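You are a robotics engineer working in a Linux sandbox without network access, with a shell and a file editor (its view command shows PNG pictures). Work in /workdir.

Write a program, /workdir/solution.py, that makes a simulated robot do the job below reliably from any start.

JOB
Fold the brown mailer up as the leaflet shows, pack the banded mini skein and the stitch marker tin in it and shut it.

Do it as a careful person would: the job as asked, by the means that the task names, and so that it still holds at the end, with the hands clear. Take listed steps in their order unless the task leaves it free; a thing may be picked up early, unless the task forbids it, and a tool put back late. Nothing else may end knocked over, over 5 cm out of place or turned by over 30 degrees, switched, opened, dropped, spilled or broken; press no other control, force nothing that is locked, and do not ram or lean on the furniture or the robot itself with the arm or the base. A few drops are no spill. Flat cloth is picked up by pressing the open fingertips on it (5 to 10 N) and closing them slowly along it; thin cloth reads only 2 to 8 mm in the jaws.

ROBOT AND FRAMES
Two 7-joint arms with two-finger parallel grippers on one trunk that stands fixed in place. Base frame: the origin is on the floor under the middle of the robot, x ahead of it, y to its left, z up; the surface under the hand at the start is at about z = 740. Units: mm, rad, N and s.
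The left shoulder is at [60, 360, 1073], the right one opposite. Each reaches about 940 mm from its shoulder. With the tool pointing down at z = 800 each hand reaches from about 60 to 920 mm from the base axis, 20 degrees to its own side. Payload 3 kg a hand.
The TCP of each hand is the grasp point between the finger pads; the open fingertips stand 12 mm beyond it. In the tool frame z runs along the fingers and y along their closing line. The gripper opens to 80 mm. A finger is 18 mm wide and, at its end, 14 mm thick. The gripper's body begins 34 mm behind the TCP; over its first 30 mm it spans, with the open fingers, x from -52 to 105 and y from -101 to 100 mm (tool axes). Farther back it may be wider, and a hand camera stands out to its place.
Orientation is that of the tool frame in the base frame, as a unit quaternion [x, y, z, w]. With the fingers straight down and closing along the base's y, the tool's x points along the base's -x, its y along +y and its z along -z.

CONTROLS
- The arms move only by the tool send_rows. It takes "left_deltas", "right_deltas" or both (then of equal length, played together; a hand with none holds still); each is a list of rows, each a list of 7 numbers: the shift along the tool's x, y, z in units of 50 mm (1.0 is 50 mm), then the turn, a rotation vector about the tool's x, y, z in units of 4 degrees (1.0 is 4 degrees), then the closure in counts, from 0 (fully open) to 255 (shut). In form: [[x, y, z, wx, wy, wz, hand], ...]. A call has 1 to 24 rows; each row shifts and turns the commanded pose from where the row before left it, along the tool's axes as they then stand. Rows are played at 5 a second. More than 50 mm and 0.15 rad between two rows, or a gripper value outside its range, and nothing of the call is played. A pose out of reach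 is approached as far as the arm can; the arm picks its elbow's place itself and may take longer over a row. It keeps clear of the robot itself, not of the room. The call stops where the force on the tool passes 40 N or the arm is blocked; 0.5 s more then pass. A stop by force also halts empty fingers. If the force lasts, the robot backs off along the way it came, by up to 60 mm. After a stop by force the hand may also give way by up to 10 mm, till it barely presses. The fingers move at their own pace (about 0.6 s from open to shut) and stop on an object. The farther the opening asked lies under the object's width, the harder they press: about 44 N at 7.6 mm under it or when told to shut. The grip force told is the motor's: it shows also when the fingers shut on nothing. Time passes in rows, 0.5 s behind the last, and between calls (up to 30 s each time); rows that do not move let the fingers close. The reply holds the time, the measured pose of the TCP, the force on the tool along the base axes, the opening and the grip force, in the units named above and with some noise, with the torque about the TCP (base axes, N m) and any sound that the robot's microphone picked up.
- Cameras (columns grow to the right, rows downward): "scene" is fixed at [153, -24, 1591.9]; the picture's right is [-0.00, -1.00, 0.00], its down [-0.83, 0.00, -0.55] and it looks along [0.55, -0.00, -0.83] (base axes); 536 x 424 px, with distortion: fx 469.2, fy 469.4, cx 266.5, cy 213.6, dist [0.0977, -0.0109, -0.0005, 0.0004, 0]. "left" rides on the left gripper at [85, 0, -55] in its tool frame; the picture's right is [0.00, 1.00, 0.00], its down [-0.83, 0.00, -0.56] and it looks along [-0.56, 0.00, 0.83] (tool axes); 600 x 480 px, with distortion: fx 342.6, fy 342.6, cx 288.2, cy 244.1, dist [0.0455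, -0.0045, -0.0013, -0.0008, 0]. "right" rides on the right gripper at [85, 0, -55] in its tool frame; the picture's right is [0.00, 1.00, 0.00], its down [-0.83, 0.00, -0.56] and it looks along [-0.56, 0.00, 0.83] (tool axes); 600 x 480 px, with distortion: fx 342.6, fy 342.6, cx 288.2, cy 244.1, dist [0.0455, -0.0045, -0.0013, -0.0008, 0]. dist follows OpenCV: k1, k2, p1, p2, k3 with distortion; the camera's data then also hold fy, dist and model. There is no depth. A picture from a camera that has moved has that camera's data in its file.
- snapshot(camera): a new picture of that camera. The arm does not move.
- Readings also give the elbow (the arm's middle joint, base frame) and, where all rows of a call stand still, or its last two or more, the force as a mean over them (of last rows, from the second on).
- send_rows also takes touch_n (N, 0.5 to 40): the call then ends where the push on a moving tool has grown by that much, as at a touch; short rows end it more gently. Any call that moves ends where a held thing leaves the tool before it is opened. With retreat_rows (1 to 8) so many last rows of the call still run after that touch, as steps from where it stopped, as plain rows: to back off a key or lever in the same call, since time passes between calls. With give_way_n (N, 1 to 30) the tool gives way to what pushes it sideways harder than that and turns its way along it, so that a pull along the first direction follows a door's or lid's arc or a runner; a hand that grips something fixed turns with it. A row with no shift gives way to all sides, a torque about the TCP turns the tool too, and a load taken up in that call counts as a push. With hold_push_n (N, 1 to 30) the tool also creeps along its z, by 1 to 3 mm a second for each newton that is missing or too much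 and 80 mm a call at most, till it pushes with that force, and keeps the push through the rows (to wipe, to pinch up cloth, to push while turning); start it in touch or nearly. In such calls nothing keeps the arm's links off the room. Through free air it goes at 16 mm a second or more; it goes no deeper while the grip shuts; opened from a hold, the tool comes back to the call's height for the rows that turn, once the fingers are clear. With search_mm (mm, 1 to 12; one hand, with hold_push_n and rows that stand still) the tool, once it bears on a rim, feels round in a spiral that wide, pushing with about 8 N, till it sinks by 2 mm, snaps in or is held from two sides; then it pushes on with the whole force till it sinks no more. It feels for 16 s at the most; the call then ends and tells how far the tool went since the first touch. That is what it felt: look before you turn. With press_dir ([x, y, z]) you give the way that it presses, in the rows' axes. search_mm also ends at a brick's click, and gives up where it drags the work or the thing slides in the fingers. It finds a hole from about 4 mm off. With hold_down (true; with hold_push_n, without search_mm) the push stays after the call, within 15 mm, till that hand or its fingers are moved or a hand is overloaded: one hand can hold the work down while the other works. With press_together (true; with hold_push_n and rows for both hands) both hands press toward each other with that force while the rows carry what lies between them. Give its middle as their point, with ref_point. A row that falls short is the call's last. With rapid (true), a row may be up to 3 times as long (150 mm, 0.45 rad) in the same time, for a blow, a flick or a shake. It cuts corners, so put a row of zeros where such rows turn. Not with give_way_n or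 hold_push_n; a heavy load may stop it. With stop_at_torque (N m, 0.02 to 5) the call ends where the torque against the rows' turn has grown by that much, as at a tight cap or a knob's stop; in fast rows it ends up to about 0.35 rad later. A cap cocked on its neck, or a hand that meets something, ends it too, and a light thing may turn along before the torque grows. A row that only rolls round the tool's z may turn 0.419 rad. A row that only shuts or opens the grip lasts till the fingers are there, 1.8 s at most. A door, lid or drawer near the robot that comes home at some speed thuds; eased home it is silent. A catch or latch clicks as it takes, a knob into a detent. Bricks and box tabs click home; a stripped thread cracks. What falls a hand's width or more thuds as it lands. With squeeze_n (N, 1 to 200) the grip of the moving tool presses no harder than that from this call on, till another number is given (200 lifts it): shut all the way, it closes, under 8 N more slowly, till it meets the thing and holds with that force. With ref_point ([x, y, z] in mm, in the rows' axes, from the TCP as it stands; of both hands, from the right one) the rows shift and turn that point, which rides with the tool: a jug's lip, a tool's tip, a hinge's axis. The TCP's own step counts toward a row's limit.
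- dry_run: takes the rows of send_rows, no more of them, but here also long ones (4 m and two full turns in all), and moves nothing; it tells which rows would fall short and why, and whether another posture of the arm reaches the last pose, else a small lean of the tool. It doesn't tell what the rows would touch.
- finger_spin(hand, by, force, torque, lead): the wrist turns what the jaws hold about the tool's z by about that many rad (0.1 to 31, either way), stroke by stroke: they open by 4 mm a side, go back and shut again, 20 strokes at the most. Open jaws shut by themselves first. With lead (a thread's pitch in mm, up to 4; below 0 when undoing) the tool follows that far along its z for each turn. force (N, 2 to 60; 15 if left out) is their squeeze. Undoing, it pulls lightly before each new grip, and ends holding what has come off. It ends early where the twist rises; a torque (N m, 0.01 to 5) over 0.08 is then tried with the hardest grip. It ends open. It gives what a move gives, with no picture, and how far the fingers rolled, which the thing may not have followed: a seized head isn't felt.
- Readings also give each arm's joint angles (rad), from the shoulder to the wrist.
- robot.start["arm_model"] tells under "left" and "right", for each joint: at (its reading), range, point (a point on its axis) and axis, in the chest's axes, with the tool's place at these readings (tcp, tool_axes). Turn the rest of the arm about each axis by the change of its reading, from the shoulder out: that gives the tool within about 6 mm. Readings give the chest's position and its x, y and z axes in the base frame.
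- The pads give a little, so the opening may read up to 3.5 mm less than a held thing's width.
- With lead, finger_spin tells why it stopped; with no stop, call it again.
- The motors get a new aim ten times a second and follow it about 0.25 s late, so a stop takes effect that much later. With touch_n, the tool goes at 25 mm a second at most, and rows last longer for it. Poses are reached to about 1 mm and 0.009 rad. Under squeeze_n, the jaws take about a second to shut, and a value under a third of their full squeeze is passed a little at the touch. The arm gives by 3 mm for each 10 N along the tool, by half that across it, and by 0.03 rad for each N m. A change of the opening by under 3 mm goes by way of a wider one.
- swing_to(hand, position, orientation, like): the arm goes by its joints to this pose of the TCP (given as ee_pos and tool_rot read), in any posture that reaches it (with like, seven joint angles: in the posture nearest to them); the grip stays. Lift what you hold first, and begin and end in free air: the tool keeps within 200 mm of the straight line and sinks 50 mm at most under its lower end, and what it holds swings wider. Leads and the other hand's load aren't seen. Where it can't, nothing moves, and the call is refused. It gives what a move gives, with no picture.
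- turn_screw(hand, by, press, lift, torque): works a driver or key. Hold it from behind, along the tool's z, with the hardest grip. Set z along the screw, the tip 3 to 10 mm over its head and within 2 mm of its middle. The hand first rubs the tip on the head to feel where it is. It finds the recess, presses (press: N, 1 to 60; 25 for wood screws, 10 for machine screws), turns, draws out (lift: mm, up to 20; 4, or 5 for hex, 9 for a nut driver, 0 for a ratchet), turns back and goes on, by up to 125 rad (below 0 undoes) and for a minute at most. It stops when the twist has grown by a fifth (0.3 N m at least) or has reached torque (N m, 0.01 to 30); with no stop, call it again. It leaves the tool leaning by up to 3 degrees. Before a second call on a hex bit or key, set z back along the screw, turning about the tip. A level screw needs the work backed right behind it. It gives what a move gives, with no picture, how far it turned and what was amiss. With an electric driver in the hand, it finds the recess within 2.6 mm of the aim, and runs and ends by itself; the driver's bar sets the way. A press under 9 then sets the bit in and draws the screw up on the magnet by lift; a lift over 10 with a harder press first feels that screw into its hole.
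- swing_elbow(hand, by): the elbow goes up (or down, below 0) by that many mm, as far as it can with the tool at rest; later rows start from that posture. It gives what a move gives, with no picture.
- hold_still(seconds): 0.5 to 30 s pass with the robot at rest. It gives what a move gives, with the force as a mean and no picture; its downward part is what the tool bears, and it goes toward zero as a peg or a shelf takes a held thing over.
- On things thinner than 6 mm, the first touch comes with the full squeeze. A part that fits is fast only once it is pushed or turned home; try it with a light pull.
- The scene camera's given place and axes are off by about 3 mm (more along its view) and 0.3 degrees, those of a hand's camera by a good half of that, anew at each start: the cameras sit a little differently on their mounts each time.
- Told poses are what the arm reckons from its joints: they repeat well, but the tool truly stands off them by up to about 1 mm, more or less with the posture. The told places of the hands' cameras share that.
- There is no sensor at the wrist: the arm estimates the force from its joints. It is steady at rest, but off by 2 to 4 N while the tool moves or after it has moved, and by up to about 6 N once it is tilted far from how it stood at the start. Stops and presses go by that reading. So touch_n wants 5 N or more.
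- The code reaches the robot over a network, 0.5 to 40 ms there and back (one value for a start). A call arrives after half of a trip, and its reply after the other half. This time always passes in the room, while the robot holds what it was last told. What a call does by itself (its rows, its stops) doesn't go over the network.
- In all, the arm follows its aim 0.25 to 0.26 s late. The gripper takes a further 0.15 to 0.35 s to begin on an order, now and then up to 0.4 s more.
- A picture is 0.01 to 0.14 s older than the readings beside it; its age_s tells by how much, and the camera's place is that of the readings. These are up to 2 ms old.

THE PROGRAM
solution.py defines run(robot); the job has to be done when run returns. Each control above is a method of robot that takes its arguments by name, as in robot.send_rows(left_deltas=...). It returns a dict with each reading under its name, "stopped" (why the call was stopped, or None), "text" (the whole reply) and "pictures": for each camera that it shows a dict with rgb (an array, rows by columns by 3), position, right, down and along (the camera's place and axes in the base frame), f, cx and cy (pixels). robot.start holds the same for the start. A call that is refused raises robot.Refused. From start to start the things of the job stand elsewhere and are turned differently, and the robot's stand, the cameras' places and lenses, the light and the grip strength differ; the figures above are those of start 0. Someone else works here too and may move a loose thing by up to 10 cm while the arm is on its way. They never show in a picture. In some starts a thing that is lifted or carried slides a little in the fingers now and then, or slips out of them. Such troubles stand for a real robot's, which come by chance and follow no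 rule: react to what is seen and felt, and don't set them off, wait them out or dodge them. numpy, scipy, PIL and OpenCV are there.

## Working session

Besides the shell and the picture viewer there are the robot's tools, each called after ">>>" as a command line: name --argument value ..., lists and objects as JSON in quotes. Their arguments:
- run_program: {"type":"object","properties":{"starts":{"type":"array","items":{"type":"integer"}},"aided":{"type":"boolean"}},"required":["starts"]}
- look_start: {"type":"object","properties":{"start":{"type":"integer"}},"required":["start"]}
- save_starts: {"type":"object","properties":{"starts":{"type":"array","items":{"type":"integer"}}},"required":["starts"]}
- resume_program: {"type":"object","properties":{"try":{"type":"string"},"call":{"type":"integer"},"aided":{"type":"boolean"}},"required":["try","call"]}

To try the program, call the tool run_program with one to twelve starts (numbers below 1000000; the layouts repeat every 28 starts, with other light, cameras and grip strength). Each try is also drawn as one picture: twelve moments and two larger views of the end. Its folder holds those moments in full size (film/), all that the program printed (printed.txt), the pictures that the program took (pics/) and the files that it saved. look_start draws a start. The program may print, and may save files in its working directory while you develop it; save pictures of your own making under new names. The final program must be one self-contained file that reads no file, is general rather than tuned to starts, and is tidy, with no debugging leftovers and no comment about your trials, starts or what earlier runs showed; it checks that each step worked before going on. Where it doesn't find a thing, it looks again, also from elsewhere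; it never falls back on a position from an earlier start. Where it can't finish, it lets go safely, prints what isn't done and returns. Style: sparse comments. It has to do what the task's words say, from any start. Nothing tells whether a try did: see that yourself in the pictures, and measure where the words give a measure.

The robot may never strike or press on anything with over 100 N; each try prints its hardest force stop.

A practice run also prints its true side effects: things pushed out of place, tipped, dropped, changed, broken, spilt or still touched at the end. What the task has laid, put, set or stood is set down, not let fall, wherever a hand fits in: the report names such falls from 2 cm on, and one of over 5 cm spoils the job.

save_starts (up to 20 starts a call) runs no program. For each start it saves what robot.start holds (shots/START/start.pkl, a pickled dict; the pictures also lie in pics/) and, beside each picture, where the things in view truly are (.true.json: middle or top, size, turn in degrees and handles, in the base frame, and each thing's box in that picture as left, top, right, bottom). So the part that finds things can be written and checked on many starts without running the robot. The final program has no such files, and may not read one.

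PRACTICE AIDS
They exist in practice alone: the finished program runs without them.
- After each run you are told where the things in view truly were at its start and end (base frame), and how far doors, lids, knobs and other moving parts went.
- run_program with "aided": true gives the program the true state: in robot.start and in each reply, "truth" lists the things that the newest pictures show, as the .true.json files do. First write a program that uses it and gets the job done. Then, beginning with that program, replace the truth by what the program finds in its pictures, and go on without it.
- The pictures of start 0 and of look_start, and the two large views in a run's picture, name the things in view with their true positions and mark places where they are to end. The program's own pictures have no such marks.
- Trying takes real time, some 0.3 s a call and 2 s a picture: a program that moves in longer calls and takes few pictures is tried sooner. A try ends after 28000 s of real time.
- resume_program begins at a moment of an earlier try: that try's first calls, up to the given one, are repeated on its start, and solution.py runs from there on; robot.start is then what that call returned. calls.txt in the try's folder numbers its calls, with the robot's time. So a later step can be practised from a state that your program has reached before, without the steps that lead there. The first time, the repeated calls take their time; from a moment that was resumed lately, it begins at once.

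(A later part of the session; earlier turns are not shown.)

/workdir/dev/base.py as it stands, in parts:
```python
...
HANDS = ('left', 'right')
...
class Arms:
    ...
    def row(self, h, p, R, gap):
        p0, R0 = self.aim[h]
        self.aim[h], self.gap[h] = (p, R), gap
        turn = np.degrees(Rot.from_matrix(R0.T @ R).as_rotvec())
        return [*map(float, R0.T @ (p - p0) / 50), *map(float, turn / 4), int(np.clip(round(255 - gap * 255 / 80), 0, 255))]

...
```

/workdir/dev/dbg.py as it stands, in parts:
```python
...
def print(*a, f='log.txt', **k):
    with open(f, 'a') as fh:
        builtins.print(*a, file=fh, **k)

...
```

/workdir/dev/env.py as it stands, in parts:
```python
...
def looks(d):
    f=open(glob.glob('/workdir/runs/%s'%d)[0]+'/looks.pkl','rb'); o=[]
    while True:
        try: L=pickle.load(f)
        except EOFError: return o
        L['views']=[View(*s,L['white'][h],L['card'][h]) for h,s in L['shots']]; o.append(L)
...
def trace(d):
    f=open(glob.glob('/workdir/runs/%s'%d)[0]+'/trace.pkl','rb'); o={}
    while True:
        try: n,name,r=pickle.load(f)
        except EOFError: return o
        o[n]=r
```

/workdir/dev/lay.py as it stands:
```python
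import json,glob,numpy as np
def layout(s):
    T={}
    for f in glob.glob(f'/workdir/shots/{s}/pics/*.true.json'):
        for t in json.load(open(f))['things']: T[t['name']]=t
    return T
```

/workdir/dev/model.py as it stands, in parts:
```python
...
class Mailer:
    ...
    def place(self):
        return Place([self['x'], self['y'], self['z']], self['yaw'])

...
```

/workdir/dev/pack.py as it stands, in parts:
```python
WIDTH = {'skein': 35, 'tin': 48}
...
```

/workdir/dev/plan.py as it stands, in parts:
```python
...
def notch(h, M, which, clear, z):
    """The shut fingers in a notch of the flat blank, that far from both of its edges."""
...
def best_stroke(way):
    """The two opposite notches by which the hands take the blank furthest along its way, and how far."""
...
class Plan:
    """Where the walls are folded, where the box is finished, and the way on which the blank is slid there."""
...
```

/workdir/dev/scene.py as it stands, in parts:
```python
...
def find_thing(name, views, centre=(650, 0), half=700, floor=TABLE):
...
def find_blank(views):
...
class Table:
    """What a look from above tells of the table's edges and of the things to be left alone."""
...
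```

>>> run_program --starts '[0,7,10,14,9,3]' --aided true

```text
start 0: the program ran to its end; ended at 877 s after 429 calls; force stops 1, the hardest at 50 N; side effects: none; picture: runs/058_start0/film.png
truly, at the start (base frame, mm): brown mailer middle [579.0, -9.0, 741.0], turned -148.0 degrees; banded mini skein middle [851.0, 205.0, 752.0], turned 93.0 degrees; brown mailer inside top [581.0, -12.0, 743.0], turned -148.0 degrees; stitch marker tin middle [481.0, -245.0, 749.0], turned -168.0 degrees; brown mailer left front ear middle [629.0, 125.0, 741.0], turned to -0.0 degrees (shut 90.0, open 0.0); brown mailer right lid wing middle [581.0, -212.0, 741.0], turned to 0.0 degrees (shut 90.0, open 0.0); brown mailer left inner wall middle [748.0, 98.0, 741.0], turned to 0.0 degrees (shut 90.0, open 0.0); brown mailer left wall top middle [718.0, 79.0, 741.0], turned to 0.0 degrees (shut 90.0, open 0.0); brown mailer tuck flap middle [715.0, -225.0, 741.0], turned to -0.0 degrees (shut 90.0, open 0.0); brown mailer lid middle [671.0, -155.0, 741.0], turned to -0.0 degrees (shut 90.0, open 0.0); brown mailer left outer wall middle [686.0, 59.0, 741.0], turned to -0.0 degrees (shut 90.0, open 0.0); brown mailer right back ear middle [528.0, -142.0, 741.0], turned to 0.0 degrees (shut 90.0, open 0.0); brown mailer front wall middle [532.0, 65.0, 741.0], turned to 0.0 degrees (shut 90.0, open 0.0); brown mailer back wall middle [626.0, -83.0, 741.0], turned to -0.0 degrees (shut 90.0, open 0.0); mailer leaflet middle [915.0, -227.0, 873.0], turned -135.0 degrees; brown mailer left lid wing middle [762.0, -98.0, 741.0], turned to 0.0 degrees (shut 90.0, open 0.0)
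truly, at the end (base frame, mm): brown mailer middle [483.0, -151.0, 741.0], turned -104.0 degrees; brown mailer right wall top middle [460.0, -238.0, 809.0], turned to 89.2 degrees (shut 90.0, open 0.0); brown mailer left wall top middle [505.0, -63.0, 809.0], turned to 89.0 degrees (shut 90.0, open 0.0); brown mailer right lid wing middle [468.0, -231.0, 782.0], turned to 91.4 degrees (shut 90.0, open 0.0); brown mailer right front ear middle [430.0, -230.0, 775.0], turned to 89.5 degrees (shut 90.0, open 0.0); brown mailer right outer wall middle [460.0, -242.0, 775.0], turned to 89.6 degrees (shut 90.0, open 0.0); brown mailer left front ear middle [474.0, -56.0, 775.0], turned to 89.5 degrees (shut 90.0, open 0.0); brown mailer right inner wall middle [461.0, -235.0, 776.0], turned to 90.2 degrees (shut 90.0, open 0.0); brown mailer left outer wall middle [506.0, -60.0, 775.0], turned to 89.6 degrees (shut 90.0, open 0.0); brown mailer left lid wing middle [508.0, -74.0, 782.0], turned to 93.6 degrees (shut 90.0, open 0.0); brown mailer left inner wall middle [504.0, -67.0, 776.0], turned to 90.4 degrees (shut 90.0, open 0.0); brown mailer lid middle [488.0, -152.0, 807.0], turned to 94.4 degrees (shut 90.0, open 0.0); brown mailer tuck flap middle [435.0, -139.0, 776.0], turned to 84.7 degrees (shut 90.0, open 0.0); brown mailer front wall middle [429.0, -137.0, 775.0], turned to 87.3 degrees (shut 90.0, open 0.0); brown mailer back wall middle [537.0, -165.0, 775.0], turned to 87.0 degrees (shut 90.0, open 0.0)
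truly, parts that move: brown mailer left front ear turns from 90 (shut) to 0 (open) degrees: -0 at the start, -40.8 to 159.6 on the way, 89.5 at the end; brown mailer right lid wing turns from 90 (shut) to 0 (open) degrees: 0 at the start, -1 to 157.3 on the way, 91.4 at the end; brown mailer left inner wall turns from 90 (shut) to 0 (open) degrees: 0 at the start, 0 to 108.8 on the way, 90.4 at the end; brown mailer left wall top turns from 90 (shut) to 0 (open) degrees: 0 at the start, -3.6 to 90.3 on the way, 89 at the end; brown mailer tuck flap turns from 90 (shut) to 0 (open) degrees: -0 at the start, -9.8 to 108.1 on the way, 84.7 at the end; brown mailer lid turns from 90 (shut) to 0 (open) degrees: -0 at the start, -18.2 to 94.4 on the way, 94.4 at the end; brown mailer left outer wall turns from 90 (shut) to 0 (open) degrees: -0 at the start, -0.1 to 90.5 on the way, 89.6 at the end; brown mailer right back ear turns from 90 (shut) to 0 (open) degrees: 0 at the start, -1.3 to 133.3 on the way, 89.4 at the end
Hitch: stopped in row 11 (right hand): the held thing left the tool; the commanded pose is now the measured one
Hitch: stopped in row 18 (left hand): the force on the tool passed its limit at 50 N (the readings are from after the stop); the commanded pose is now
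Hitch: the skein was moved
Hitch: the tin is not in the fingers
The mailer is folded, packed and shut.

start 7: the program ran to its end; ended at 763 s after 383 calls; force stops 0; side effects: none; picture: runs/058_start7/film.png
truly, at the start (base frame, mm): brown mailer middle [659.0, -144.0, 741.0], turned 122.0 degrees; banded mini skein middle [882.0, 65.0, 752.0], turned -137.0 degrees; brown mailer inside top [656.0, -147.0, 743.0], turned 122.0 degrees; stitch marker tin middle [368.0, -337.0, 749.0], turned 52.0 degrees; brown mailer left lid wing middle [570.0, -327.0, 741.0], turned to 0.0 degrees (shut 90.0, open 0.0); brown mailer tuck flap middle [443.0, -281.0, 741.0], turned to -0.0 degrees (shut 90.0, open 0.0); brown mailer lid middle [513.0, -237.0, 741.0], turned to -0.0 degrees (shut 90.0, open 0.0); brown mailer right inner wall middle [552.0, 25.0, 741.0], turned to 0.0 degrees (shut 90.0, open 0.0); brown mailer left back ear middle [647.0, -287.0, 741.0], turned to 0.0 degrees (shut 90.0, open 0.0); brown mailer right wall top middle [571.0, -6.0, 741.0], turned to 0.0 degrees (shut 90.0, open 0.0); brown mailer back wall middle [585.0, -191.0, 741.0], turned to -0.0 degrees (shut 90.0, open 0.0); brown mailer right outer wall middle [591.0, -37.0, 741.0], turned to -0.0 degrees (shut 90.0, open 0.0); brown mailer right lid wing middle [455.0, -147.0, 741.0], turned to 0.0 degrees (shut 90.0, open 0.0); brown mailer right front ear middle [671.0, -2.0, 741.0], turned to -0.0 degrees (shut 90.0, open 0.0); brown mailer right back ear middle [525.0, -94.0, 741.0], turned to 0.0 degrees (shut 90.0, open 0.0); brown mailer left outer wall middle [727.0, -252.0, 741.0], turned to -0.0 degrees (shut 90.0, open 0.0)
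truly, at the end (base frame, mm): brown mailer right wall top middle [488.0, -242.0, 809.0], turned to 82.8 degrees (shut 90.0, open 0.0); brown mailer left wall top middle [520.0, -64.0, 809.0], turned to 89.3 degrees (shut 90.0, open 0.0); brown mailer right lid wing middle [490.0, -235.0, 782.0], turned to 89.1 degrees (shut 90.0, open 0.0); brown mailer right outer wall middle [487.0, -245.0, 775.0], turned to 89.6 degrees (shut 90.0, open 0.0); brown mailer left lid wing middle [519.0, -74.0, 782.0], turned to 93.0 degrees (shut 90.0, open 0.0); brown mailer right inner wall middle [488.0, -238.0, 776.0], turned to 96.5 degrees (shut 90.0, open 0.0); brown mailer left outer wall middle [520.0, -61.0, 775.0], turned to 89.6 degrees (shut 90.0, open 0.0); brown mailer left inner wall middle [519.0, -68.0, 776.0], turned to 90.0 degrees (shut 90.0, open 0.0); brown mailer lid middle [504.0, -153.0, 807.0], turned to 90.5 degrees (shut 90.0, open 0.0); brown mailer tuck flap middle [453.0, -144.0, 776.0], turned to 89.2 degrees (shut 90.0, open 0.0); brown mailer front wall middle [450.0, -144.0, 775.0], turned to 89.3 degrees (shut 90.0, open 0.0); brown mailer back wall middle [556.0, -163.0, 775.0], turned to 91.0 degrees (shut 90.0, open 0.0)
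truly, parts that move: brown mailer left lid wing turns from 90 (shut) to 0 (open) degrees: 0 at the start, 0 to 158.7 on the way, 93 at the end; brown mailer tuck flap turns from 90 (shut) to 0 (open) degrees: -0 at the start, -10.8 to 108.2 on the way, 89.2 at the end; brown mailer lid turns from 90 (shut) to 0 (open) degrees: -0 at the start, -37.8 to 90.6 on the way, 90.5 at the end; brown mailer right inner wall turns from 90 (shut) to 0 (open) degrees: 0 at the start, 0 to 126.4 on the way, 96.5 at the end; brown mailer left back ear turns from 90 (shut) to 0 (open) degrees: 0 at the start, -28.2 to 143.5 on the way, 89.5 at the end; brown mailer right wall top turns from 90 (shut) to 0 (open) degrees: 0 at the start, -4 to 84.3 on the way, 82.8 at the end; brown mailer back wall turns from 90 (shut) to 0 (open) degrees: -0 at the start, -0.2 to 148.5 on the way, 91 at the end; brown mailer right outer wall turns from 90 (shut) to 0 (open) degrees: -0 at the start, -0 to 90.5 on the way, 89.6 at the end
Hitch: the skein is not in the fingers
The mailer is folded, packed and shut.

start 10: the program ran to its end; ended at 259 s after 148 calls; force stops 10, the hardest at 40 N; side effects: none; picture: runs/058_start10/film.png
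truly, at the start (base frame, mm): brown mailer middle [411.0, 291.0, 741.0], turned -53.0 degrees; banded mini skein middle [412.0, 589.0, 752.0], turned -20.0 degrees; brown mailer inside top [414.0, 294.0, 743.0], turned -53.0 degrees; stitch marker tin middle [389.0, 12.0, 749.0], turned 51.0 degrees; brown mailer left back ear middle [411.0, 434.0, 741.0], turned to 0.0 degrees (shut 90.0, open 0.0); brown mailer left inner wall middle [290.0, 451.0, 741.0], turned to 0.0 degrees (shut 90.0, open 0.0); brown mailer left lid wing middle [485.0, 481.0, 741.0], turned to 0.0 degrees (shut 90.0, open 0.0); brown mailer left wall top middle [312.0, 422.0, 741.0], turned to 0.0 degrees (shut 90.0, open 0.0); brown mailer left outer wall middle [334.0, 393.0, 741.0], turned to -0.0 degrees (shut 90.0, open 0.0); brown mailer back wall middle [481.0, 344.0, 741.0], turned to -0.0 degrees (shut 90.0, open 0.0); brown mailer lid middle [549.0, 396.0, 741.0], turned to -0.0 degrees (shut 90.0, open 0.0); brown mailer left front ear middle [273.0, 330.0, 741.0], turned to -0.0 degrees (shut 90.0, open 0.0); brown mailer right inner wall middle [531.0, 132.0, 741.0], turned to 0.0 degrees (shut 90.0, open 0.0); mailer leaflet middle [792.0, 218.0, 873.0], turned -91.0 degrees; brown mailer right wall top middle [509.0, 160.0, 741.0], turned to 0.0 degrees (shut 90.0, open 0.0); brown mailer tuck flap middle [615.0, 445.0, 741.0], turned to -0.0 degrees (shut 90.0, open 0.0)
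truly, at the end (base frame, mm): brown mailer middle [324.0, 207.0, 742.0], turned -79.0 degrees; banded mini skein middle [412.0, 589.0, 752.0], turned -20.0 degrees; brown mailer inside top [328.0, 207.0, 743.0], turned -79.0 degrees; stitch marker tin middle [711.0, 494.0, 749.0], turned 50.0 degrees; brown mailer right front ear middle [262.0, 78.0, 742.0], turned to 1.3 degrees (shut 90.0, open 0.0); brown mailer right wall top middle [356.0, 46.0, 742.0], turned to 0.2 degrees (shut 90.0, open 0.0); brown mailer right outer wall middle [349.0, 82.0, 742.0], turned to 0.0 degrees (shut 90.0, open 0.0); brown mailer left lid wing middle [473.0, 345.0, 742.0], turned to 0.0 degrees (shut 90.0, open 0.0); brown mailer right inner wall middle [363.0, 10.0, 742.0], turned to -0.0 degrees (shut 90.0, open 0.0); brown mailer tuck flap middle [575.0, 256.0, 742.0], turned to 0.0 degrees (shut 90.0, open 0.0); brown mailer lid middle [494.0, 240.0, 742.0], turned to -0.0 degrees (shut 90.0, open 0.0); brown mailer right back ear middle [431.0, 112.0, 742.0], turned to 0.2 degrees (shut 90.0, open 0.0); brown mailer front wall middle [239.0, 190.0, 742.0], turned to 0.1 degrees (shut 90.0, open 0.0); brown mailer left back ear middle [386.0, 335.0, 742.0], turned to 1.2 degrees (shut 90.0, open 0.0); brown mailer back wall middle [410.0, 224.0, 742.0], turned to -0.0 degrees (shut 90.0, open 0.0); mailer leaflet middle [806.0, 224.0, 873.0], turned -95.0 degrees
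truly, parts that move: brown mailer left back ear turns from 90 (shut) to 0 (open) degrees: 0 at the start, 0 to 1.4 on the way, 1.2 at the end; brown mailer left inner wall turns from 90 (shut) to 0 (open) degrees: 0 at the start, 0 to 0.4 on the way, 0.3 at the end; brown mailer left lid wing turns from 90 (shut) to 0 (open) degrees: 0 at the start, -0.1 to 1.4 on the way, 0 at the end; brown mailer left wall top turns from 90 (shut) to 0 (open) degrees: 0 at the start, 0 to 0.5 on the way, 0.3 at the end; brown mailer left outer wall turns from 90 (shut) to 0 (open) degrees: -0 at the start, -0.3 to -0 on the way, -0 at the end; brown mailer back wall turns from 90 (shut) to 0 (open) degrees: -0 at the start, -0.1 to 0.2 on the way, -0 at the end; brown mailer lid turns from 90 (shut) to 0 (open) degrees: -0 at the start, -0.3 to 0.1 on the way, -0 at the end; brown mailer left front ear turns from 90 (shut) to 0 (open) degrees: -0 at the start, -0 to -0 on the way, 0 at the end
Hitch: stopped in row 16 (left hand): the force on the tool passed its limit at 40 N (the readings are from after the stop); the commanded pose is now
Hitch: stopped in row 3 (left hand): the force on the tool passed its limit at 40 N (the readings are from after the stop); the commanded pose is now
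Hitch: stopped in row 6 (left hand): the force on the tool passed its limit at 40 N (the readings are from after the stop); the commanded pose is now
Hitch: stopped in row 9 (left hand): the force on the tool passed its limit at 40 N (the readings are from after the stop); the commanded pose is now
Hitch: stopped in row 4 (left hand): the force on the tool passed its limit at 40 N (the readings are from after the stop); the commanded pose is now
Hitch: stopped in row 8 (left hand): the force on the tool passed its limit at 40 N (the readings are from after the stop); the commanded pose is now
Not done: laying the blank out and all that follows it (it failed six times).

start 14: the program ran to its end; ended at 315 s after 147 calls; force stops 0; side effects: none; picture: runs/058_start14/film.png
truly, at the start (base frame, mm): brown mailer middle [610.0, -8.0, 741.0], turned -137.0 degrees; banded mini skein middle [751.0, 282.0, 752.0], turned -16.0 degrees; brown mailer inside top [613.0, -11.0, 743.0], turned -137.0 degrees; stitch marker tin middle [561.0, -301.0, 749.0], turned -149.0 degrees; brown mailer right back ear middle [585.0, -149.0, 741.0], turned to 0.0 degrees (shut 90.0, open 0.0); brown mailer right inner wall middle [464.0, -145.0, 741.0], turned to 0.0 degrees (shut 90.0, open 0.0); brown mailer right wall top middle [490.0, -120.0, 741.0], turned to -0.0 degrees (shut 90.0, open 0.0); brown mailer right outer wall middle [517.0, -95.0, 741.0], turned to -0.0 degrees (shut 90.0, open 0.0); brown mailer right lid wing middle [650.0, -208.0, 741.0], turned to 0.0 degrees (shut 90.0, open 0.0); brown mailer left front ear middle [635.0, 132.0, 741.0], turned to -0.0 degrees (shut 90.0, open 0.0); brown mailer front wall middle [551.0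, 55.0, 741.0], turned to 0.0 degrees (shut 90.0, open 0.0); brown mailer right front ear middle [468.0, -23.0, 741.0], turned to -0.0 degrees (shut 90.0, open 0.0); brown mailer back wall middle [670.0, -73.0, 741.0], turned to -0.0 degrees (shut 90.0, open 0.0); brown mailer left outer wall middle [703.0, 78.0, 741.0], turned to -0.0 degrees (shut 90.0, open 0.0); brown mailer left wall top middle [730.0, 103.0, 741.0], turned to 0.0 degrees (shut 90.0, open 0.0); brown mailer lid middle [728.0, -135.0, 741.0], turned to -0.0 degrees (shut 90.0, open 0.0)
truly, at the end (base frame, mm): brown mailer middle [476.0, -147.0, 741.0], turned -113.0 degrees; banded mini skein middle [751.0, 282.0, 752.0], turned -16.0 degrees; brown mailer inside top [480.0, -149.0, 743.0], turned -113.0 degrees; stitch marker tin middle [487.0, 228.0, 749.0], turned -147.0 degrees; brown mailer right lid wing middle [516.0, -281.0, 855.0], turned to 0.1 degrees (shut 90.0, open 0.0); brown mailer left lid wing middle [601.0, -85.0, 855.0], turned to 0.1 degrees (shut 90.0, open 0.0); brown mailer left front ear middle [466.0, -19.0, 773.0], turned to -13.2 degrees (shut 90.0, open 0.0); brown mailer right front ear middle [376.0, -227.0, 773.0], turned to -13.2 degrees (shut 90.0, open 0.0); brown mailer tuck flap middle [579.0, -192.0, 934.0], turned to 14.2 degrees (shut 90.0, open 0.0); brown mailer right inner wall middle [396.0, -331.0, 742.0], turned to -0.0 degrees (shut 90.0, open 0.0); brown mailer left inner wall middle [556.0, 37.0, 742.0], turned to -0.0 degrees (shut 90.0, open 0.0); brown mailer right back ear middle [488.0, -276.0, 773.0], turned to -0.8 degrees (shut 90.0, open 0.0); brown mailer left wall top middle [541.0, 3.0, 742.0], turned to 0.0 degrees (shut 90.0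, open 0.0); brown mailer right wall top middle [411.0, -297.0, 742.0], turned to 0.0 degrees (shut 90.0, open 0.0); brown mailer left back ear middle [578.0, -67.0, 773.0], turned to -0.8 degrees (shut 90.0, open 0.0); brown mailer lid middle [558.0, -183.0, 855.0], turned to -7.6 degrees (shut 90.0, open 0.0)
truly, parts that move: brown mailer right back ear turns from 90 (shut) to 0 (open) degrees: 0 at the start, -5.5 to 0.2 on the way, -0.8 at the end; brown mailer right inner wall turns from 90 (shut) to 0 (open) degrees: 0 at the start, 0 to 0 on the way, -0 at the end; brown mailer right wall top turns from 90 (shut) to 0 (open) degrees: -0 at the start, -0 to 0.1 on the way, 0 at the end; brown mailer right outer wall turns from 90 (shut) to 0 (open) degrees: -0 at the start, -0 to -0 on the way, 0 at the end; brown mailer right lid wing turns from 90 (shut) to 0 (open) degrees: 0 at the start, 0 to 0.1 on the way, 0.1 at the end; brown mailer left front ear turns from 90 (shut) to 0 (open) degrees: -0 at the start, -27.8 to 0.3 on the way, -13.2 at the end; brown mailer front wall turns from 90 (shut) to 0 (open) degrees: 0 at the start, 0 to 148.4 on the way, 88.5 at the end; brown mailer right front ear turns from 90 (shut) to 0 (open) degrees: -0 at the start, -27.8 to -0 on the way, -13.2 at the end
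Hitch: the card is not between the fingers
Hitch: the card is not between the fingers
Hitch: the card is not between the fingers
Not done: folding the front and back and all that follows it (out of reach: row 8 (row 8: joint 4 at its end (1 is at the shoulder); short by 17.0 mm

start 9: the program ran to its end; ended at 826 s after 397 calls; force stops 2, the hardest at 40 N; side effects: banded mini skein was let fall 2 cm into its place; picture: runs/058_start9/film.png
truly, at the start (base frame, mm): brown mailer middle [480.0, 45.0, 741.0], turned 37.0 degrees; banded mini skein middle [624.0, 271.0, 752.0], turned 9.0 degrees; brown mailer inside top [477.0, 48.0, 743.0], turned 37.0 degrees; brown mailer right lid wing middle [459.0, 247.0, 741.0], turned to 0.0 degrees (shut 90.0, open 0.0); brown mailer right back ear middle [518.0, 182.0, 741.0], turned to 0.0 degrees (shut 90.0, open 0.0); brown mailer right inner wall middle [639.0, 166.0, 741.0], turned to 0.0 degrees (shut 90.0, open 0.0); brown mailer right wall top middle [610.0, 144.0, 741.0], turned to 0.0 degrees (shut 90.0, open 0.0); brown mailer right outer wall middle [581.0, 122.0, 741.0], turned to -0.0 degrees (shut 90.0, open 0.0); brown mailer lid middle [375.0, 183.0, 741.0], turned to -0.0 degrees (shut 90.0, open 0.0); pink toddler t-shirt middle [480.0, 522.0, 762.0], its own corners (two of the hem, then the upper outer ends) [[536.0, 568.0, 756.0], [533.0, 536.0, 741.0], [477.0, 551.0, 741.0], [534.0, 419.0, 741.0]], the middle of its top edge [446.0, 506.0, 744.0], 23% lying open; brown mailer back wall middle [427.0, 114.0, 741.0], turned to -0.0 degrees (shut 90.0, open 0.0); brown mailer tuck flap middle [325.0, 248.0, 741.0], turned to -0.0 degrees (shut 90.0, open 0.0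); folded toddler t-shirt middle [705.0, 511.0, 770.0], turned -89.0 degrees; brown mailer right front ear middle [623.0, 45.0, 741.0], turned to -0.0 degrees (shut 90.0, open 0.0); folded toddler t-shirt middle [711.0, 516.0, 750.0], turned -91.0 degrees; brown mailer left front ear middle [442.0, -93.0, 741.0], turned to -0.0 degrees (shut 90.0, open 0.0)
truly, at the end (base frame, mm): brown mailer middle [490.0, -106.0, 741.0], turned -99.0 degrees; stitch marker tin middle [467.0, -70.0, 752.0], turned 159.0 degrees; brown mailer right wall top middle [476.0, -195.0, 809.0], turned to 88.6 degrees (shut 90.0, open 0.0); brown mailer left wall top middle [505.0, -17.0, 809.0], turned to 88.7 degrees (shut 90.0, open 0.0); brown mailer right lid wing middle [479.0, -186.0, 791.0], turned to 92.7 degrees (shut 90.0, open 0.0); brown mailer left lid wing middle [505.0, -26.0, 791.0], turned to 91.3 degrees (shut 90.0, open 0.0); brown mailer right outer wall middle [475.0, -198.0, 775.0], turned to 89.6 degrees (shut 90.0, open 0.0); brown mailer left front ear middle [474.0, -12.0, 774.0], turned to 89.5 degrees (shut 90.0, open 0.0); brown mailer right inner wall middle [476.0, -191.0, 776.0], turned to 90.8 degrees (shut 90.0, open 0.0); brown mailer left outer wall middle [505.0, -14.0, 775.0], turned to 89.6 degrees (shut 90.0, open 0.0); brown mailer left inner wall middle [504.0, -21.0, 776.0], turned to 90.7 degrees (shut 90.0, open 0.0); brown mailer lid middle [495.0, -107.0, 815.0], turned to 85.1 degrees (shut 90.0, open 0.0); brown mailer tuck flap middle [442.0, -98.0, 792.0], turned to 92.9 degrees (shut 90.0, open 0.0); brown mailer front wall middle [436.0, -97.0, 775.0], turned to 88.4 degrees (shut 90.0, open 0.0); brown mailer back wall middle [545.0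, -115.0, 775.0], turned to 87.6 degrees (shut 90.0, open 0.0)
truly, parts that move: brown mailer right lid wing turns from 90 (shut) to 0 (open) degrees: 0 at the start, -1.5 to 158 on the way, 92.7 at the end; brown mailer right back ear turns from 90 (shut) to 0 (open) degrees: 0 at the start, -3 to 142.3 on the way, 89.5 at the end; brown mailer right inner wall turns from 90 (shut) to 0 (open) degrees: 0 at the start, 0 to 131.2 on the way, 90.8 at the end; brown mailer right wall top turns from 90 (shut) to 0 (open) degrees: 0 at the start, -4 to 90.3 on the way, 88.6 at the end; brown mailer right outer wall turns from 90 (shut) to 0 (open) degrees: -0 at the start, -0.1 to 90.5 on the way, 89.6 at the end; brown mailer lid turns from 90 (shut) to 0 (open) degrees: -0 at the start, -18.4 to 85.4 on the way, 85.1 at the end; brown mailer back wall turns from 90 (shut) to 0 (open) degrees: -0 at the start, -0.6 to 136.3 on the way, 87.6 at the end; brown mailer tuck flap turns from 90 (shut) to 0 (open) degrees: -0 at the start, -10.1 to 107.5 on the way, 92.9 at the end
Hitch: stopped in row 24 (right hand): the force on the tool passed its limit at 40 N (the readings are from after the stop); the commanded pose is no
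Hitch: out of reach: row 15 (row 15: the arm would meet the other arm; short by 8.0 mm and 0.0 rad)
Hitch: stopped in row 2 (right hand): the force on the tool passed its limit at 40 N (the readings are from after the stop); the commanded pose is now
The mailer is folded, packed and shut.

start 3: the program ran to its end; ended at 534 s after 270 calls; force stops 3, the hardest at 48 N; side effects: none; picture: runs/058_start3/film.png
truly, at the start (base frame, mm): brown mailer middle [547.0, -39.0, 741.0], turned -96.0 degrees; banded mini skein middle [528.0, 254.0, 752.0], turned 178.0 degrees; brown mailer inside top [551.0, -39.0, 743.0], turned -96.0 degrees; stitch marker tin middle [652.0, -283.0, 749.0], turned 158.0 degrees; brown mailer right wall top middle [530.0, -202.0, 741.0], turned to 0.0 degrees (shut 90.0, open 0.0); brown mailer right outer wall middle [534.0, -165.0, 741.0], turned to -0.0 degrees (shut 90.0, open 0.0); brown mailer right inner wall middle [526.0, -238.0, 741.0], turned to 0.0 degrees (shut 90.0, open 0.0); brown mailer right front ear middle [449.0, -143.0, 741.0], turned to -0.0 degrees (shut 90.0, open 0.0); brown mailer right back ear middle [621.0, -161.0, 741.0], turned to 0.0 degrees (shut 90.0, open 0.0); brown mailer front wall middle [460.0, -30.0, 741.0], turned to 0.0 degrees (shut 90.0, open 0.0); brown mailer back wall middle [634.0, -48.0, 741.0], turned to -0.0 degrees (shut 90.0, open 0.0); brown mailer right lid wing middle [708.0, -163.0, 741.0], turned to 0.0 degrees (shut 90.0, open 0.0); brown mailer left wall top middle [564.0, 124.0, 741.0], turned to 0.0 degrees (shut 90.0, open 0.0); brown mailer left inner wall middle [567.0, 160.0, 741.0], turned to 0.0 degrees (shut 90.0, open 0.0); brown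 mailer left outer wall middle [560.0, 88.0, 741.0], turned to -0.0 degrees (shut 90.0, open 0.0); brown mailer left front ear middle [473.0, 83.0, 741.0], turned to -0.0 degrees (shut 90.0, open 0.0)
truly, at the end (base frame, mm): brown mailer middle [498.0, -129.0, 741.0], turned -94.0 degrees; banded mini skein middle [528.0, 254.0, 752.0], turned 178.0 degrees; brown mailer inside top [502.0, -129.0, 743.0], turned -94.0 degrees; stitch marker tin middle [775.0, -333.0, 749.0], turned 158.0 degrees; brown mailer left lid wing middle [584.0, -29.0, 857.0], turned to 1.5 degrees (shut 90.0, open 0.0); brown mailer right inner wall middle [490.0, -234.0, 819.0], turned to 27.6 degrees (shut 90.0, open 0.0); brown mailer tuck flap middle [597.0, -137.0, 936.0], turned to 15.6 degrees (shut 90.0, open 0.0); brown mailer right lid wing middle [569.0, -242.0, 857.0], turned to -0.0 degrees (shut 90.0, open 0.0); brown mailer right wall top middle [488.0, -262.0, 797.0], turned to 64.9 degrees (shut 90.0, open 0.0); brown mailer left front ear middle [474.0, -39.0, 774.0], turned to 93.7 degrees (shut 90.0, open 0.0); brown mailer left back ear middle [539.0, -40.0, 776.0], turned to 85.5 degrees (shut 90.0, open 0.0); brown mailer lid middle [577.0, -135.0, 857.0], turned to -13.1 degrees (shut 90.0, open 0.0); brown mailer right front ear middle [461.0, -217.0, 774.0], turned to 89.4 degrees (shut 90.0, open 0.0); brown mailer left inner wall middle [513.0, 69.0, 749.0], turned to 14.1 degrees (shut 90.0, open 0.0); brown mailer right outer wall middle [489.0, -243.0, 768.0], turned to 51.6 degrees (shut 90.0, open 0.0); brown mailer left wall top middle [510.0, 34.0, 742.0], turned to -0.1 degrees (shut 90.0, open 0.0)
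truly, parts that move: brown mailer right wall top turns from 90 (shut) to 0 (open) degrees: 0 at the start, -4.1 to 108 on the way, 64.9 at the end; brown mailer right outer wall turns from 90 (shut) to 0 (open) degrees: -0 at the start, -0 to 90.5 on the way, 51.6 at the end; brown mailer right inner wall turns from 90 (shut) to 0 (open) degrees: 0 at the start, -5.8 to 131.1 on the way, 27.6 at the end; brown mailer right front ear turns from 90 (shut) to 0 (open) degrees: -0 at the start, -31.9 to 153.7 on the way, 89.4 at the end; brown mailer right back ear turns from 90 (shut) to 0 (open) degrees: 0 at the start, -24.1 to 139.3 on the way, 81.3 at the end; brown mailer front wall turns from 90 (shut) to 0 (open) degrees: 0 at the start, -0.1 to 149.4 on the way, 89.5 at the end; brown mailer back wall turns from 90 (shut) to 0 (open) degrees: -0 at the start, -0.1 to 146.7 on the way, 83.4 at the end; brown mailer right lid wing turns from 90 (shut) to 0 (open) degrees: 0 at the start, 0 to 0 on the way, -0 at the end
Hitch: the tabs did not click
Hitch: stopped in row 2 (right hand): the force on the tool passed its limit at 40 N (the readings are from after the stop); the commanded pose is now
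Hitch: stopped in row 2 (right hand): the force on the tool passed its limit at 41 N (the readings are from after the stop); the commanded pose is now
Hitch: stopped in row 2 (right hand): the force on the tool passed its limit at 48 N (the readings are from after the stop); the commanded pose is now
Not done: locking the sides and all that follows it (it failed four times).
```

```bash
cd /workdir; cat > dev/lg.sh <<'E'
# usage: lg.sh run 'from-regex' 'to-regex' [width]
awk "/$2/{p=1} p{print} p&&/$3/&&c++>=0{if(n>0)exit} p{n++}" /workdir/runs/$1/log.txt | grep -v "stand_by\|overview\| look l" | sed 's/stopped in row.*/STOP/; s/the force on the tool passed its limit.*/force/; s/ y999 t99//g; s/ [0-9]*s / /; s/  */ /g' | cut -c1-${4:-150}
E
sh dev/lg.sh 058_start10 slide NONE | grep -v let_go | head -24; echo; sh dev/lg.sh 058_start9 "STEP 0" "STEP 0" | head -0;  grep -B3 Hitch runs/058_start9/log.txt | cut -c1-150; grep -B3 Hitch runs/058_start0/log.txt | cut -c1-150
```

```text
29 slide l(-104 237 40.1)w0.0 r(162 -80 39.5)w0.0 
32 cage l(-105 234 7.9)w0.0 r(163 -81 7.6)w0.0 
33 cage l(-105 235 2.3)w0.0 r(163 -81 1.7)w0.0 
34 cage l(-106 234 1.1)w0.0 r(163 -81 0.8)w0.0 
35 cage l(-98 229 1.2)w0.0 r(156 -77 1.0)w0.0 |M 406 280 741 y-53 t0 
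36 cage l(-91 233 1.1)w0.0 r(155 -75 1.1)w0.0 |M 360 217 742 y-57 t0 STOP
Hitch: STOP
50 slide l(-101 238 40.3)w0.0 r(161 -81 40.3)w0.0 
53 cage l(-102 237 7.7)w0.0 r(163 -81 8.1)w0.0 
54 cage l(-102 236 2.4)w0.0 r(163 -81 2.3)w0.0 
55 cage l(-102 237 1.1)w0.0 r(163 -81 0.2)F(3 1 8)w0.0 
56 cage l(-96 230 1.1)w0.0 r(155 -77 0.4)w0.0 |M 360 202 742 y-59 t0 
57 cage l(-94 231 1.0)w0.0 r(157 -73 0.4)w0.0 |M 356 203 742 y-60 t0 STOP
Hitch: STOP
72 slide l(-102 237 39.2)w0.0 r(162 -81 39.4)w0.0 
75 cage l(-103 237 7.7)w0.0 r(162 -81 8.0)w0.0 
76 cage l(-103 237 2.3)w0.0 r(161 -82 2.0)w0.0 
77 cage l(-103 237 1.0)w0.0 r(162 -81 0.9)w0.0 
78 cage l(-94 237 3.6)w13.9 r(153 -73 1.1)w0.0 |M 345 196 742 y-60 t0 STOP
Hitch: STOP
93 slide l(-104 236 39.4)w0.0 r(162 -80 39.3)w0.0 
96 cage l(-105 236 7.5)w0.0 r(162 -80 7.3)w0.0 
97 cage l(-105 236 1.6)w0.0 r(161 -79 1.6)w0.0 
98 cage l(-105 236 1.2)w0.0 r(162 -80 1.8)w0.0 

40 72s cage l(-165 76 1.7)w0.0 r(163 -76 0.2)w0.0  
41 74s cage l(-155 72 1.5)w0.0 r(156 -75 0.5)w0.0 |M 437 -37 742 y-29 t0 
42 80s cage l(-153 71 1.5)w0.0 r(151 -69 4.4)w5.9 rfe=2 |M 418 -45 742 y-81 t0 stopped in row 24 (right hand): the force on the tool passed its limit 
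Hitch: stopped in row 24 (right hand): the force on the tool passed its limit at 40 N (the readings are from after the stop); the commanded pose is no
--
75 138s buckle r(-24 302 0.2)w0.0  touch
76 141s buckle l(-28 -130 1.0)w0.0 r(-24 295 1.1)F(1 9 -1)w0.0 |M 416 -90 742 y-79 t0 
77 144s buckle l(-29 -106 51.8)F(-3 -7 2)w0.0 F=49  left hand out of reach, approached as far as the arm can: row 15 (row 15: the arm would meet the o
Hitch: out of reach: row 15 (row 15: the arm would meet the other arm; short by 8.0 mm and 0.0 rad)
--
104 196s press r(22 15 6.9)F(2 -5 15)w79.9  
105 198s fold_front l(-26 -122 11.5)w0.0  
106 199s fold_front l(-26 -124 13.7)w0.0 F=22 |M 417 -88 741 y-80 t0 stopped in row 2 (right hand): the force on the tool passed its limit at 40 N (th
Hitch: stopped in row 2 (right hand): the force on the tool passed its limit at 40 N (the readings are from after the stop); the commanded pose is now
13 19s take r(208 151 5.1)w46.4 |T 483 -246 749 y-168 t0 
14 20s take r(208 151 19.5)w46.4 |T 483 -246 764 y-168 t0 
15 24s set_down r(145 330 29.4)w23.4 |T 635 -367 749 y-168 t0 stopped in row 11 (right hand): the held thing left the tool; the commanded pose is now 
Hitch: stopped in row 11 (right hand): the held thing left the tool; the commanded pose is now the measured one
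--
34 53s cage l(-155 -70 0.4)w0.0 r(108 223 1.1)w0.0 |M 567 -12 741 y-147 t0 
35 58s cage l(-160 -69 0.3)F(-6 -4 0)w0.0 r(119 222 1.0)F(7 7 -0)w0.0 |M 481 -29 742 y-121 t0 
36 62s cage l(-167 -74 -0.1)F(-0 -18 -2)w11.5 r(123 222 2.1)w0.0 |M 471 -57 742 y-95 t0 stopped in row 18 (left hand): the force on the tool passed it
Hitch: stopped in row 18 (left hand): the force on the tool passed its limit at 50 N (the readings are from after the stop); the commanded pose is now
--
274 541s set_down l(-100 -131 32.3)w54.4  
275 546s stand_by l(-565 -153 289.2)w54.4  
277 552s take r(-38 -178 60.5)w79.9  
Hitch: the skein was moved
--
312 618s take r(197 162 9.3)w61.9  
313 623s take r(197 162 9.3)w0.0  
314 624s take r(197 162 23.8)w0.0  
Hitch: the tin is not in the fingers
```

```bash
cd /workdir/dev; python3 -c "
exec(open('env.py').read())
L=looks('058_start0'); print([(l['kind'],len(l['views'])) for l in L[:8]])
V=L[1]['views'][-4:]
m=find_blank(V); th={n:find_thing(n,V) for n in WIDTH}; P=Plan(Table(V,m,th),m.place())
n,pair=best_stroke(P.way); print(n,len(P.way),pair)
for i in (0,1,10,15,20,22,24,26,28,30,len(P.way)-1):
  if i<len(P.way):
    W=P.way[i]; p=[notch(h,W,pair[h],1,.8)[0][:2] for h in HANDS]; print(i,W.o[:2],round(W.yaw),p,round(np.linalg.norm(p[0]-p[1])))
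T=trace('058_start0')
for k in (33,34,35,36): print([T[k][h+'_ee_pos'] for h in HANDS],[T[k][h+'_wrist_force'] for h in HANDS])
"; sed -n 28,36p ../runs/058_start0/log.txt | cut -c1-140
```

```text
[('other', 4), ('other', 5), ('other', 6), ('other', 2), ('look', 2), ('look', 2), ('look', 2), ('look', 2)]
19 19 {'left': (-1, 'front'), 'right': (1, 'tuck')}
0 [578.6 -12.7] -148 [array([673.1, 131.5]), array([ 613.7, -256.9])] 393
1 [563.6 -13.5] -148 [array([658.1, 130.7]), array([ 598.7, -257.7])] 393
10 [477.5 -27.8] -127 [array([511.3, 140.9]), array([ 602.8, -244.1])] 396
15 [470.  -45.2] -100 [array([425. , 116.4]), array([ 682.6, -178.6])] 392
18 [460. -90.] -100 [array([415. ,  71.6]), array([ 672.6, -223.4])] 392
[[675.7, 143.3, 752.8], [614.0, -263.6, 752.8]] [[0.3, -0.4, 0.5], [-1.5, -0.3, 0.8]]
[[658.6, 130.9, 752.4], [597.9, -258.1, 753.1]] [[1.1, -1.3, -0.2], [0.0, -0.8, -0.8]]
[[504.9, 143.8, 752.3], [609.7, -245.1, 753.0]] [[-0.5, 7.5, 0.3], [1.8, -9.8, -0.5]]
[[412.5, 115.1, 751.9], [681.1, -198.9, 754.1]] [[-18.1, 1.6, -2.5], [0.6, -1.5, -0.6]]
41 76s let_go r(108 220 278.0)w24.1  
42 79s overview l(-418 152 380.4)w79.9 r(79 225 379.5)w79.6  
45 82s overview l(-446 -135 377.4)w79.9 r(117 -52 380.4)w79.6  
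48 87s stand_by l(-478 -119 288.0)w79.9 r(372 3 290.4)w79.6  
51 93s slide l(-155 -79 39.7)w0.0 r(105 238 40.2)w0.0  
54 94s cage l(-153 -79 8.8)w0.0 r(103 239 7.7)w0.0  
55 96s cage l(-153 -79 3.1)w0.0 r(103 239 2.8)w0.0  
56 97s cage l(-153 -80 0.2)w0.0 r(102 239 0.8)w0.0  
57 100s cage l(-150 -71 0.6)w0.0 r(101 230 1.1)w0.0 |M 470 -72 741 y-97 t0 
```

```bash
cd /workdir; sh dev/lg.sh 058_start14 "STEP 1" NONE | grep -v "let_go\|press\|fold_front" | head -36; echo;  sh dev/lg.sh 058_start3 "STEP 5" Hitch | head -44
```

```text
STEP 1 folding the front and back after call 52
61 pull_back r(-10 250 5.7)w69.7 
62 scoop r(-10 210 45.1)w69.7 |M 515 -163 742 y-114 t0 
63 scoop r(-10 237 44.6)w15.7 
64 scoop r(-10 237 44.7)w0.0 
Hitch: the card is not between the fingers
LOOK [(0, 38), (2651, 93), (2706, 91)] -3.8 1.7 0.0 front 27(21)
82 pull_back r(-10 252 7.9)w69.9 
83 scoop r(-10 210 45.2)w69.9 |M 501 -157 742 y-114 t0 
84 scoop r(-10 237 44.7)w15.9 
85 scoop r(-11 237 44.7)w0.0 
Hitch: the card is not between the fingers
LOOK [(0, 41), (2673, 92), (2725, 89)] -4.0 1.0 0.4 front 28(21)
103 pull_back r(-11 251 6.3)w70.0 
104 scoop r(-11 210 45.2)w70.0 |M 487 -151 742 y-114 t0 
105 scoop r(-11 237 45.2)w15.9 
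106 scoop r(-11 237 45.1)w0.0 
Hitch: the card is not between the fingers
LOOK [(0, 38), (2771, 95), (2742, 95)] -3.1 1.3 0.4 
126 pull_back r(-12 249 6.5)w69.8 
127 scoop r(-12 195 45.7)w70.1 tuck=87 lfe=-27 rfe=-27 
128 scoop r(-13 222 44.9)w16.5 
129 scoop r(-12 224 45.6)w2.6 tuck=92 
130 pull_back r(-12 172 164.8)w2.8 B=37 lid=14 tuck=43 
131 pull_back r(-12 21 213.3)w2.7 B=96 lid=7 tuck=-11 
133 pull_back r(-12 123 201.0)w2.6 B=63 tuck=23 
134 pull_back r(-12 123 201.1)w50.3 B=60 lid=2 tuck=19 
135 pull_back r(-13 123 238.6)w50.2 B=46 lid=1 tuck=16 
136 fold_back r(-29 144 26.3)w0.0 B=55 
137 fold_back r(-29 58 54.0)F(-1 4 -5)w0.0 B=95 
138 fold_back l(-28 -39 43.6)w0.0 r(-28 25 38.0)F(0 4 5)w0.0 F=115 B=132 lid=-8 tuck=14 lfe=-13 rfe=-13 |M 485 -151 741 y-114 t0 
139 fold_back l(-28 -38 44.3)w0.0 r(-29 22 34.5)F(2 5 6)w0.0 B=138 lid=-19 lbe=-6 rbe=-6 touch
141 fold_back l(-29 -89 43.9)w0.0 r(-27 107 56.4)w0.0 F=88 B=81 lid=-8 lbe=-1 rbe=-1 |M 476 -147 741 y-113 t0 
142 fold_back l(-84 -121 109.9)w0.0 r(200 168 106.9)w0.0 
LOOK 7.9 -2.7 -0.6 front 25(88) back -2(81) lid 3(-8) tuck 22(14)
Not done: folding the front and back and all that follows it (out of reach: row 8 (row 8: joint 4 at its end (1 is at the shoulder); short by 17.0 mm 

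STEP 5 locking the sides after call 145
146 hold_front l(-43 -53 38.1)w36.0 
147 hold_front l(-43 -54 38.2)w2.8 
148 hold_front l(-43 -54 38.1)w2.8 B=69 |M 500 -148 741 y-98 t0 
149 raise_side r(222 -6 11.5)w49.6 
150 scoop r(165 -7 53.6)w49.8 B=71 rt=13 ri=54 
151 scoop r(182 -7 48.6)w14.4 rt=11 ri=56 
152 scoop r(181 -10 48.8)w2.6 ri=63 
153 raise_side r(156 -7 97.9)w2.6 ro=41 rt=4 ri=36 
154 raise_side r(98 -8 122.8)w2.8 rbe=89 ro=88 rt=-4 ri=6 
156 raise_side r(136 -9 112.4)w2.6 rbe=81 ro=59 rt=1 ri=24 
157 raise_side r(136 -7 112.4)w50.2 ro=49 
158 raise_side r(136 -7 146.9)w50.2 ro=45 
159 roll_side r(211 -6 86.7)w50.2 
160 roll_side r(133 -6 82.4)w50.2 rbe=84 ro=76 rt=7 ri=45 
161 roll_side r(117 -7 78.1)F(1 -1 6)w50.4 rbe=87 ro=83 rt=10 ri=52 
162 roll_side r(103 -7 70.7)F(4 -1 8)w50.2 rbe=91 ro=90 rt=18 ri=58 
163 roll_side r(74 -7 64.7)w50.4 rt=29 ri=65 
164 roll_side l(-43 -55 38.3)w29.6 
165 roll_side l(-173 -31 125.7)w79.6 
166 roll_side l(-115 111 118.2)w79.6 rt=27 ri=68 
167 roll_side l(-116 27 117.9)w79.6 B=92 lw=2 |M 500 -147 741 y-96 t0 
168 roll_side r(77 -9 31.7)w42.0 ro=88 ri=117 
169 roll_side r(82 -7 29.6)w28.4 ro=90 rt=23 ri=131 |M 498 -149 741 y-96 t0 
170 roll_side r(90 -9 29.1)w9.8 rt=51 ri=126 lw=4 |M 501 -150 742 y-97 t1 
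171 roll_side r(91 -9 28.6)w8.8 rt=57 ri=123 
172 roll_side r(91 -9 28.4)w8.8 
173 roll_side r(91 -9 25.5)F(3 -8 28)w10.4 rt=69 ri=109 
174 roll_side r(91 -8 25.8)w10.0 
175 roll_side r(91 -9 25.9)w9.0 ri=112 
176 roll_side r(91 -9 25.9)w9.4 
177 roll_side r(90 -8 25.4)F(6 -7 29)w9.8 ri=109 
178 roll_side r(91 -9 25.7)w9.6 
179 roll_side r(91 -8 25.8)w9.0 ri=111 
180 roll_side r(91 -9 25.9)w9.4 
181 roll_side r(90 -8 25.5)F(4 -7 29)w9.6 ri=109 
182 roll_side r(91 -8 25.8)F(1 1 7)w9.4 
183 roll_side r(91 -8 25.8)F(1 -0 8)w9.0 
184 roll_side r(91 -8 25.9)F(2 -3 9)w9.4 ri=111 
185 roll_side r(91 -8 25.5)F(4 -7 29)w9.6 ri=109 |M 501 -148 741 y-97 t0 
186 roll_side r(91 -8 25.9)w9.6 ri=111 
187 roll_side r(91 -9 26.0)w9.0 
188 roll_side r(91 -9 26.0)w9.2 
189 roll_side r(91 -8 25.7)F(4 -6 29)w9.6 
```

```bash
cd /workdir; sh dev/lg.sh 058_start14 "LOOK" Hitch | head -32; echo; sh dev/lg.sh 058_start7 "STEP 5" "STEP 6" | tail -24; sh dev/lg.sh 058_start0 "STEP 5" "STEP 6" | tail -14
```

```text
LOOK [(0, 90), (-80, 90), (-161, 89)] -3.7 1.6 -0.0 
STEP 0 lifting the front and back after call 38
39 start_walls l(-150 -144 120.5)w0.0 r(80 246 120.6)w0.0 
40 buckle l(-26 -143 4.0)w0.0 r(-26 298 3.6)w0.0 
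41 buckle l(-26 -143 -3.8)w0.0 
42 buckle r(-25 298 0.0)w0.0 touch
43 buckle l(-26 -129 -0.8)F(-1 -8 1)w0.0 r(-25 296 1.1)F(-2 8 -0)w0.0 |M 524 -168 742 y-114 t0 
44 buckle l(-26 -135 5.3)w0.0 F=20 |M 522 -167 742 y-114 t0 
45 buckle l(-26 -125 5.6)F(-1 -11 4)w0.0 r(-25 295 2.4)F(-2 10 -2)w0.0 |M 525 -169 741 y-114 t0 
46 buckle r(-26 299 6.7)w0.0 tuck=22 |M 529 -170 742 y-114 t0 
47 buckle l(-27 -146 44.1)w0.0 r(-25 302 44.2)w0.0 
LOOK [(0, 91), (-72, 92), (-115, 92)] -3.5 1.8 -0.1 
STEP 1 folding the front and back after call 52
53 fold_front l(-26 -142 5.3)w0.0 r(23 12 60.6)w79.7 
54 press r(21 12 11.4)w79.7 
55 press r(22 12 7.2)w79.7 touch
56 press r(22 12 6.9)F(4 -3 13)w79.7 
57 fold_front l(-27 -125 11.8)w0.0 
58 fold_front l(-26 -30 33.7)w0.0 
59 fold_front l(-26 -22 19.5)w0.0 
60 let_go r(23 11 26.1)w79.7 
61 pull_back r(-10 250 5.7)w69.7 
62 scoop r(-10 210 45.1)w69.7 |M 515 -163 742 y-114 t0 
63 scoop r(-10 237 44.6)w15.7 
64 scoop r(-10 237 44.7)w0.0 
Hitch: the card is not between the fingers

172 raise_side r(133 -6 111.9)w49.5 ro=51 
173 raise_side r(133 -6 147.1)w49.5 B=72 ro=47 
174 roll_side r(208 -6 86.1)w49.5 
175 roll_side r(131 -6 82.3)w49.4 rbe=87 ro=83 rt=4 ri=29 
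176 roll_side r(115 -6 77.5)w49.4 rbe=90 ro=90 rt=8 ri=37 
177 roll_side r(102 -5 70.4)F(3 2 7)w49.0 rfe=95 rt=25 ri=52 |M 500 -149 741 y-98 t0 
178 roll_side r(72 -6 64.3)w49.5 rbe=92 rt=36 ri=58 
179 roll_side l(-45 -54 38.0)w29.8 
180 roll_side l(-175 -29 125.1)w79.9 rfe=93 
181 roll_side l(-121 111 117.4)w79.9 rbe=91 
182 roll_side l(-119 25 117.7)w80.0 B=92 lid=-15 rt=34 ri=60 lw=3 
183 roll_side r(78 -7 31.5)w42.4 B=90 rfe=90 lo=6 lt=4 li=19 rt=26 ri=119 |M 498 -147 754 y-96 t6 
184 roll_side r(81 -7 29.5)w31.3 lo=-0 rt=30 ri=123 |M 497 -150 742 y-95 t0 
185 roll_side r(89 -8 29.0)w10.8 rt=49 ri=126 lw=5 |M 500 -151 742 y-97 t0 
186 roll_side r(90 -9 29.2)w9.2 rt=55 ri=123 
187 roll_side r(90 -8 28.8)w10.1 rt=57 ri=121 
188 roll_side r(90 -6 25.8)F(1 -5 33)w10.8 rt=70 ri=109 
189 roll_side r(91 -6 24.6)w10.0 rt=84 ri=96 lw=2 |M 499 -149 742 y-97 t0 heard: click, click
190 roll_side r(90 -8 24.7)w30.0 
191 roll_side r(91 -8 109.7)w30.0 lt=1 
192 roll_side r(198 -65 119.7)w30.0 li=14 
193 roll_side l(-252 -10 99.6)w79.9 
LOOK [(0, 92), (-70, 90), (-108, 91)] 0.1 1.7 0.1 left back ear 97(83) right top 90(83) right inner 90(96)
STEP 6 locking the sides after call 198
208 roll_side l(-118 28 118.6)w79.9 B=87 rt=22 ri=74 lw=2 |M 499 -147 741 y-96 t0 
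209 roll_side r(76 -9 32.2)w41.8 B=86 rfe=89 ro=88 rt=20 ri=122 |M 498 -148 741 y-94 t0 
210 roll_side r(82 -9 29.7)w26.6 ro=90 ri=134 
211 roll_side r(90 -10 28.8)w8.6 rt=55 ri=124 lw=6 |M 502 -151 742 y-97 t1 
212 roll_side r(90 -10 28.7)w8.6 rt=57 ri=122 
213 roll_side r(90 -10 29.1)w9.7 ri=120 
214 roll_side r(91 -9 23.7)F(5 -6 31)w10.4 rt=91 ri=90 lw=4 |M 502 -149 743 y-96 t1 heard: click, click
215 roll_side r(91 -11 23.8)w10.1 
216 roll_side r(90 -10 24.0)w30.2 |M 501 -150 741 y-95 t0 
217 roll_side r(90 -13 108.1)w30.2 lid=-6 lw=2 
219 roll_side r(196 -71 119.8)w30.2 
220 roll_side l(-252 -8 100.3)w79.9 
LOOK [(0, 93), (-182, 84), (-277, 79)] -0.7 -2.2 0.2 
STEP 6 locking the sides after call 225
```

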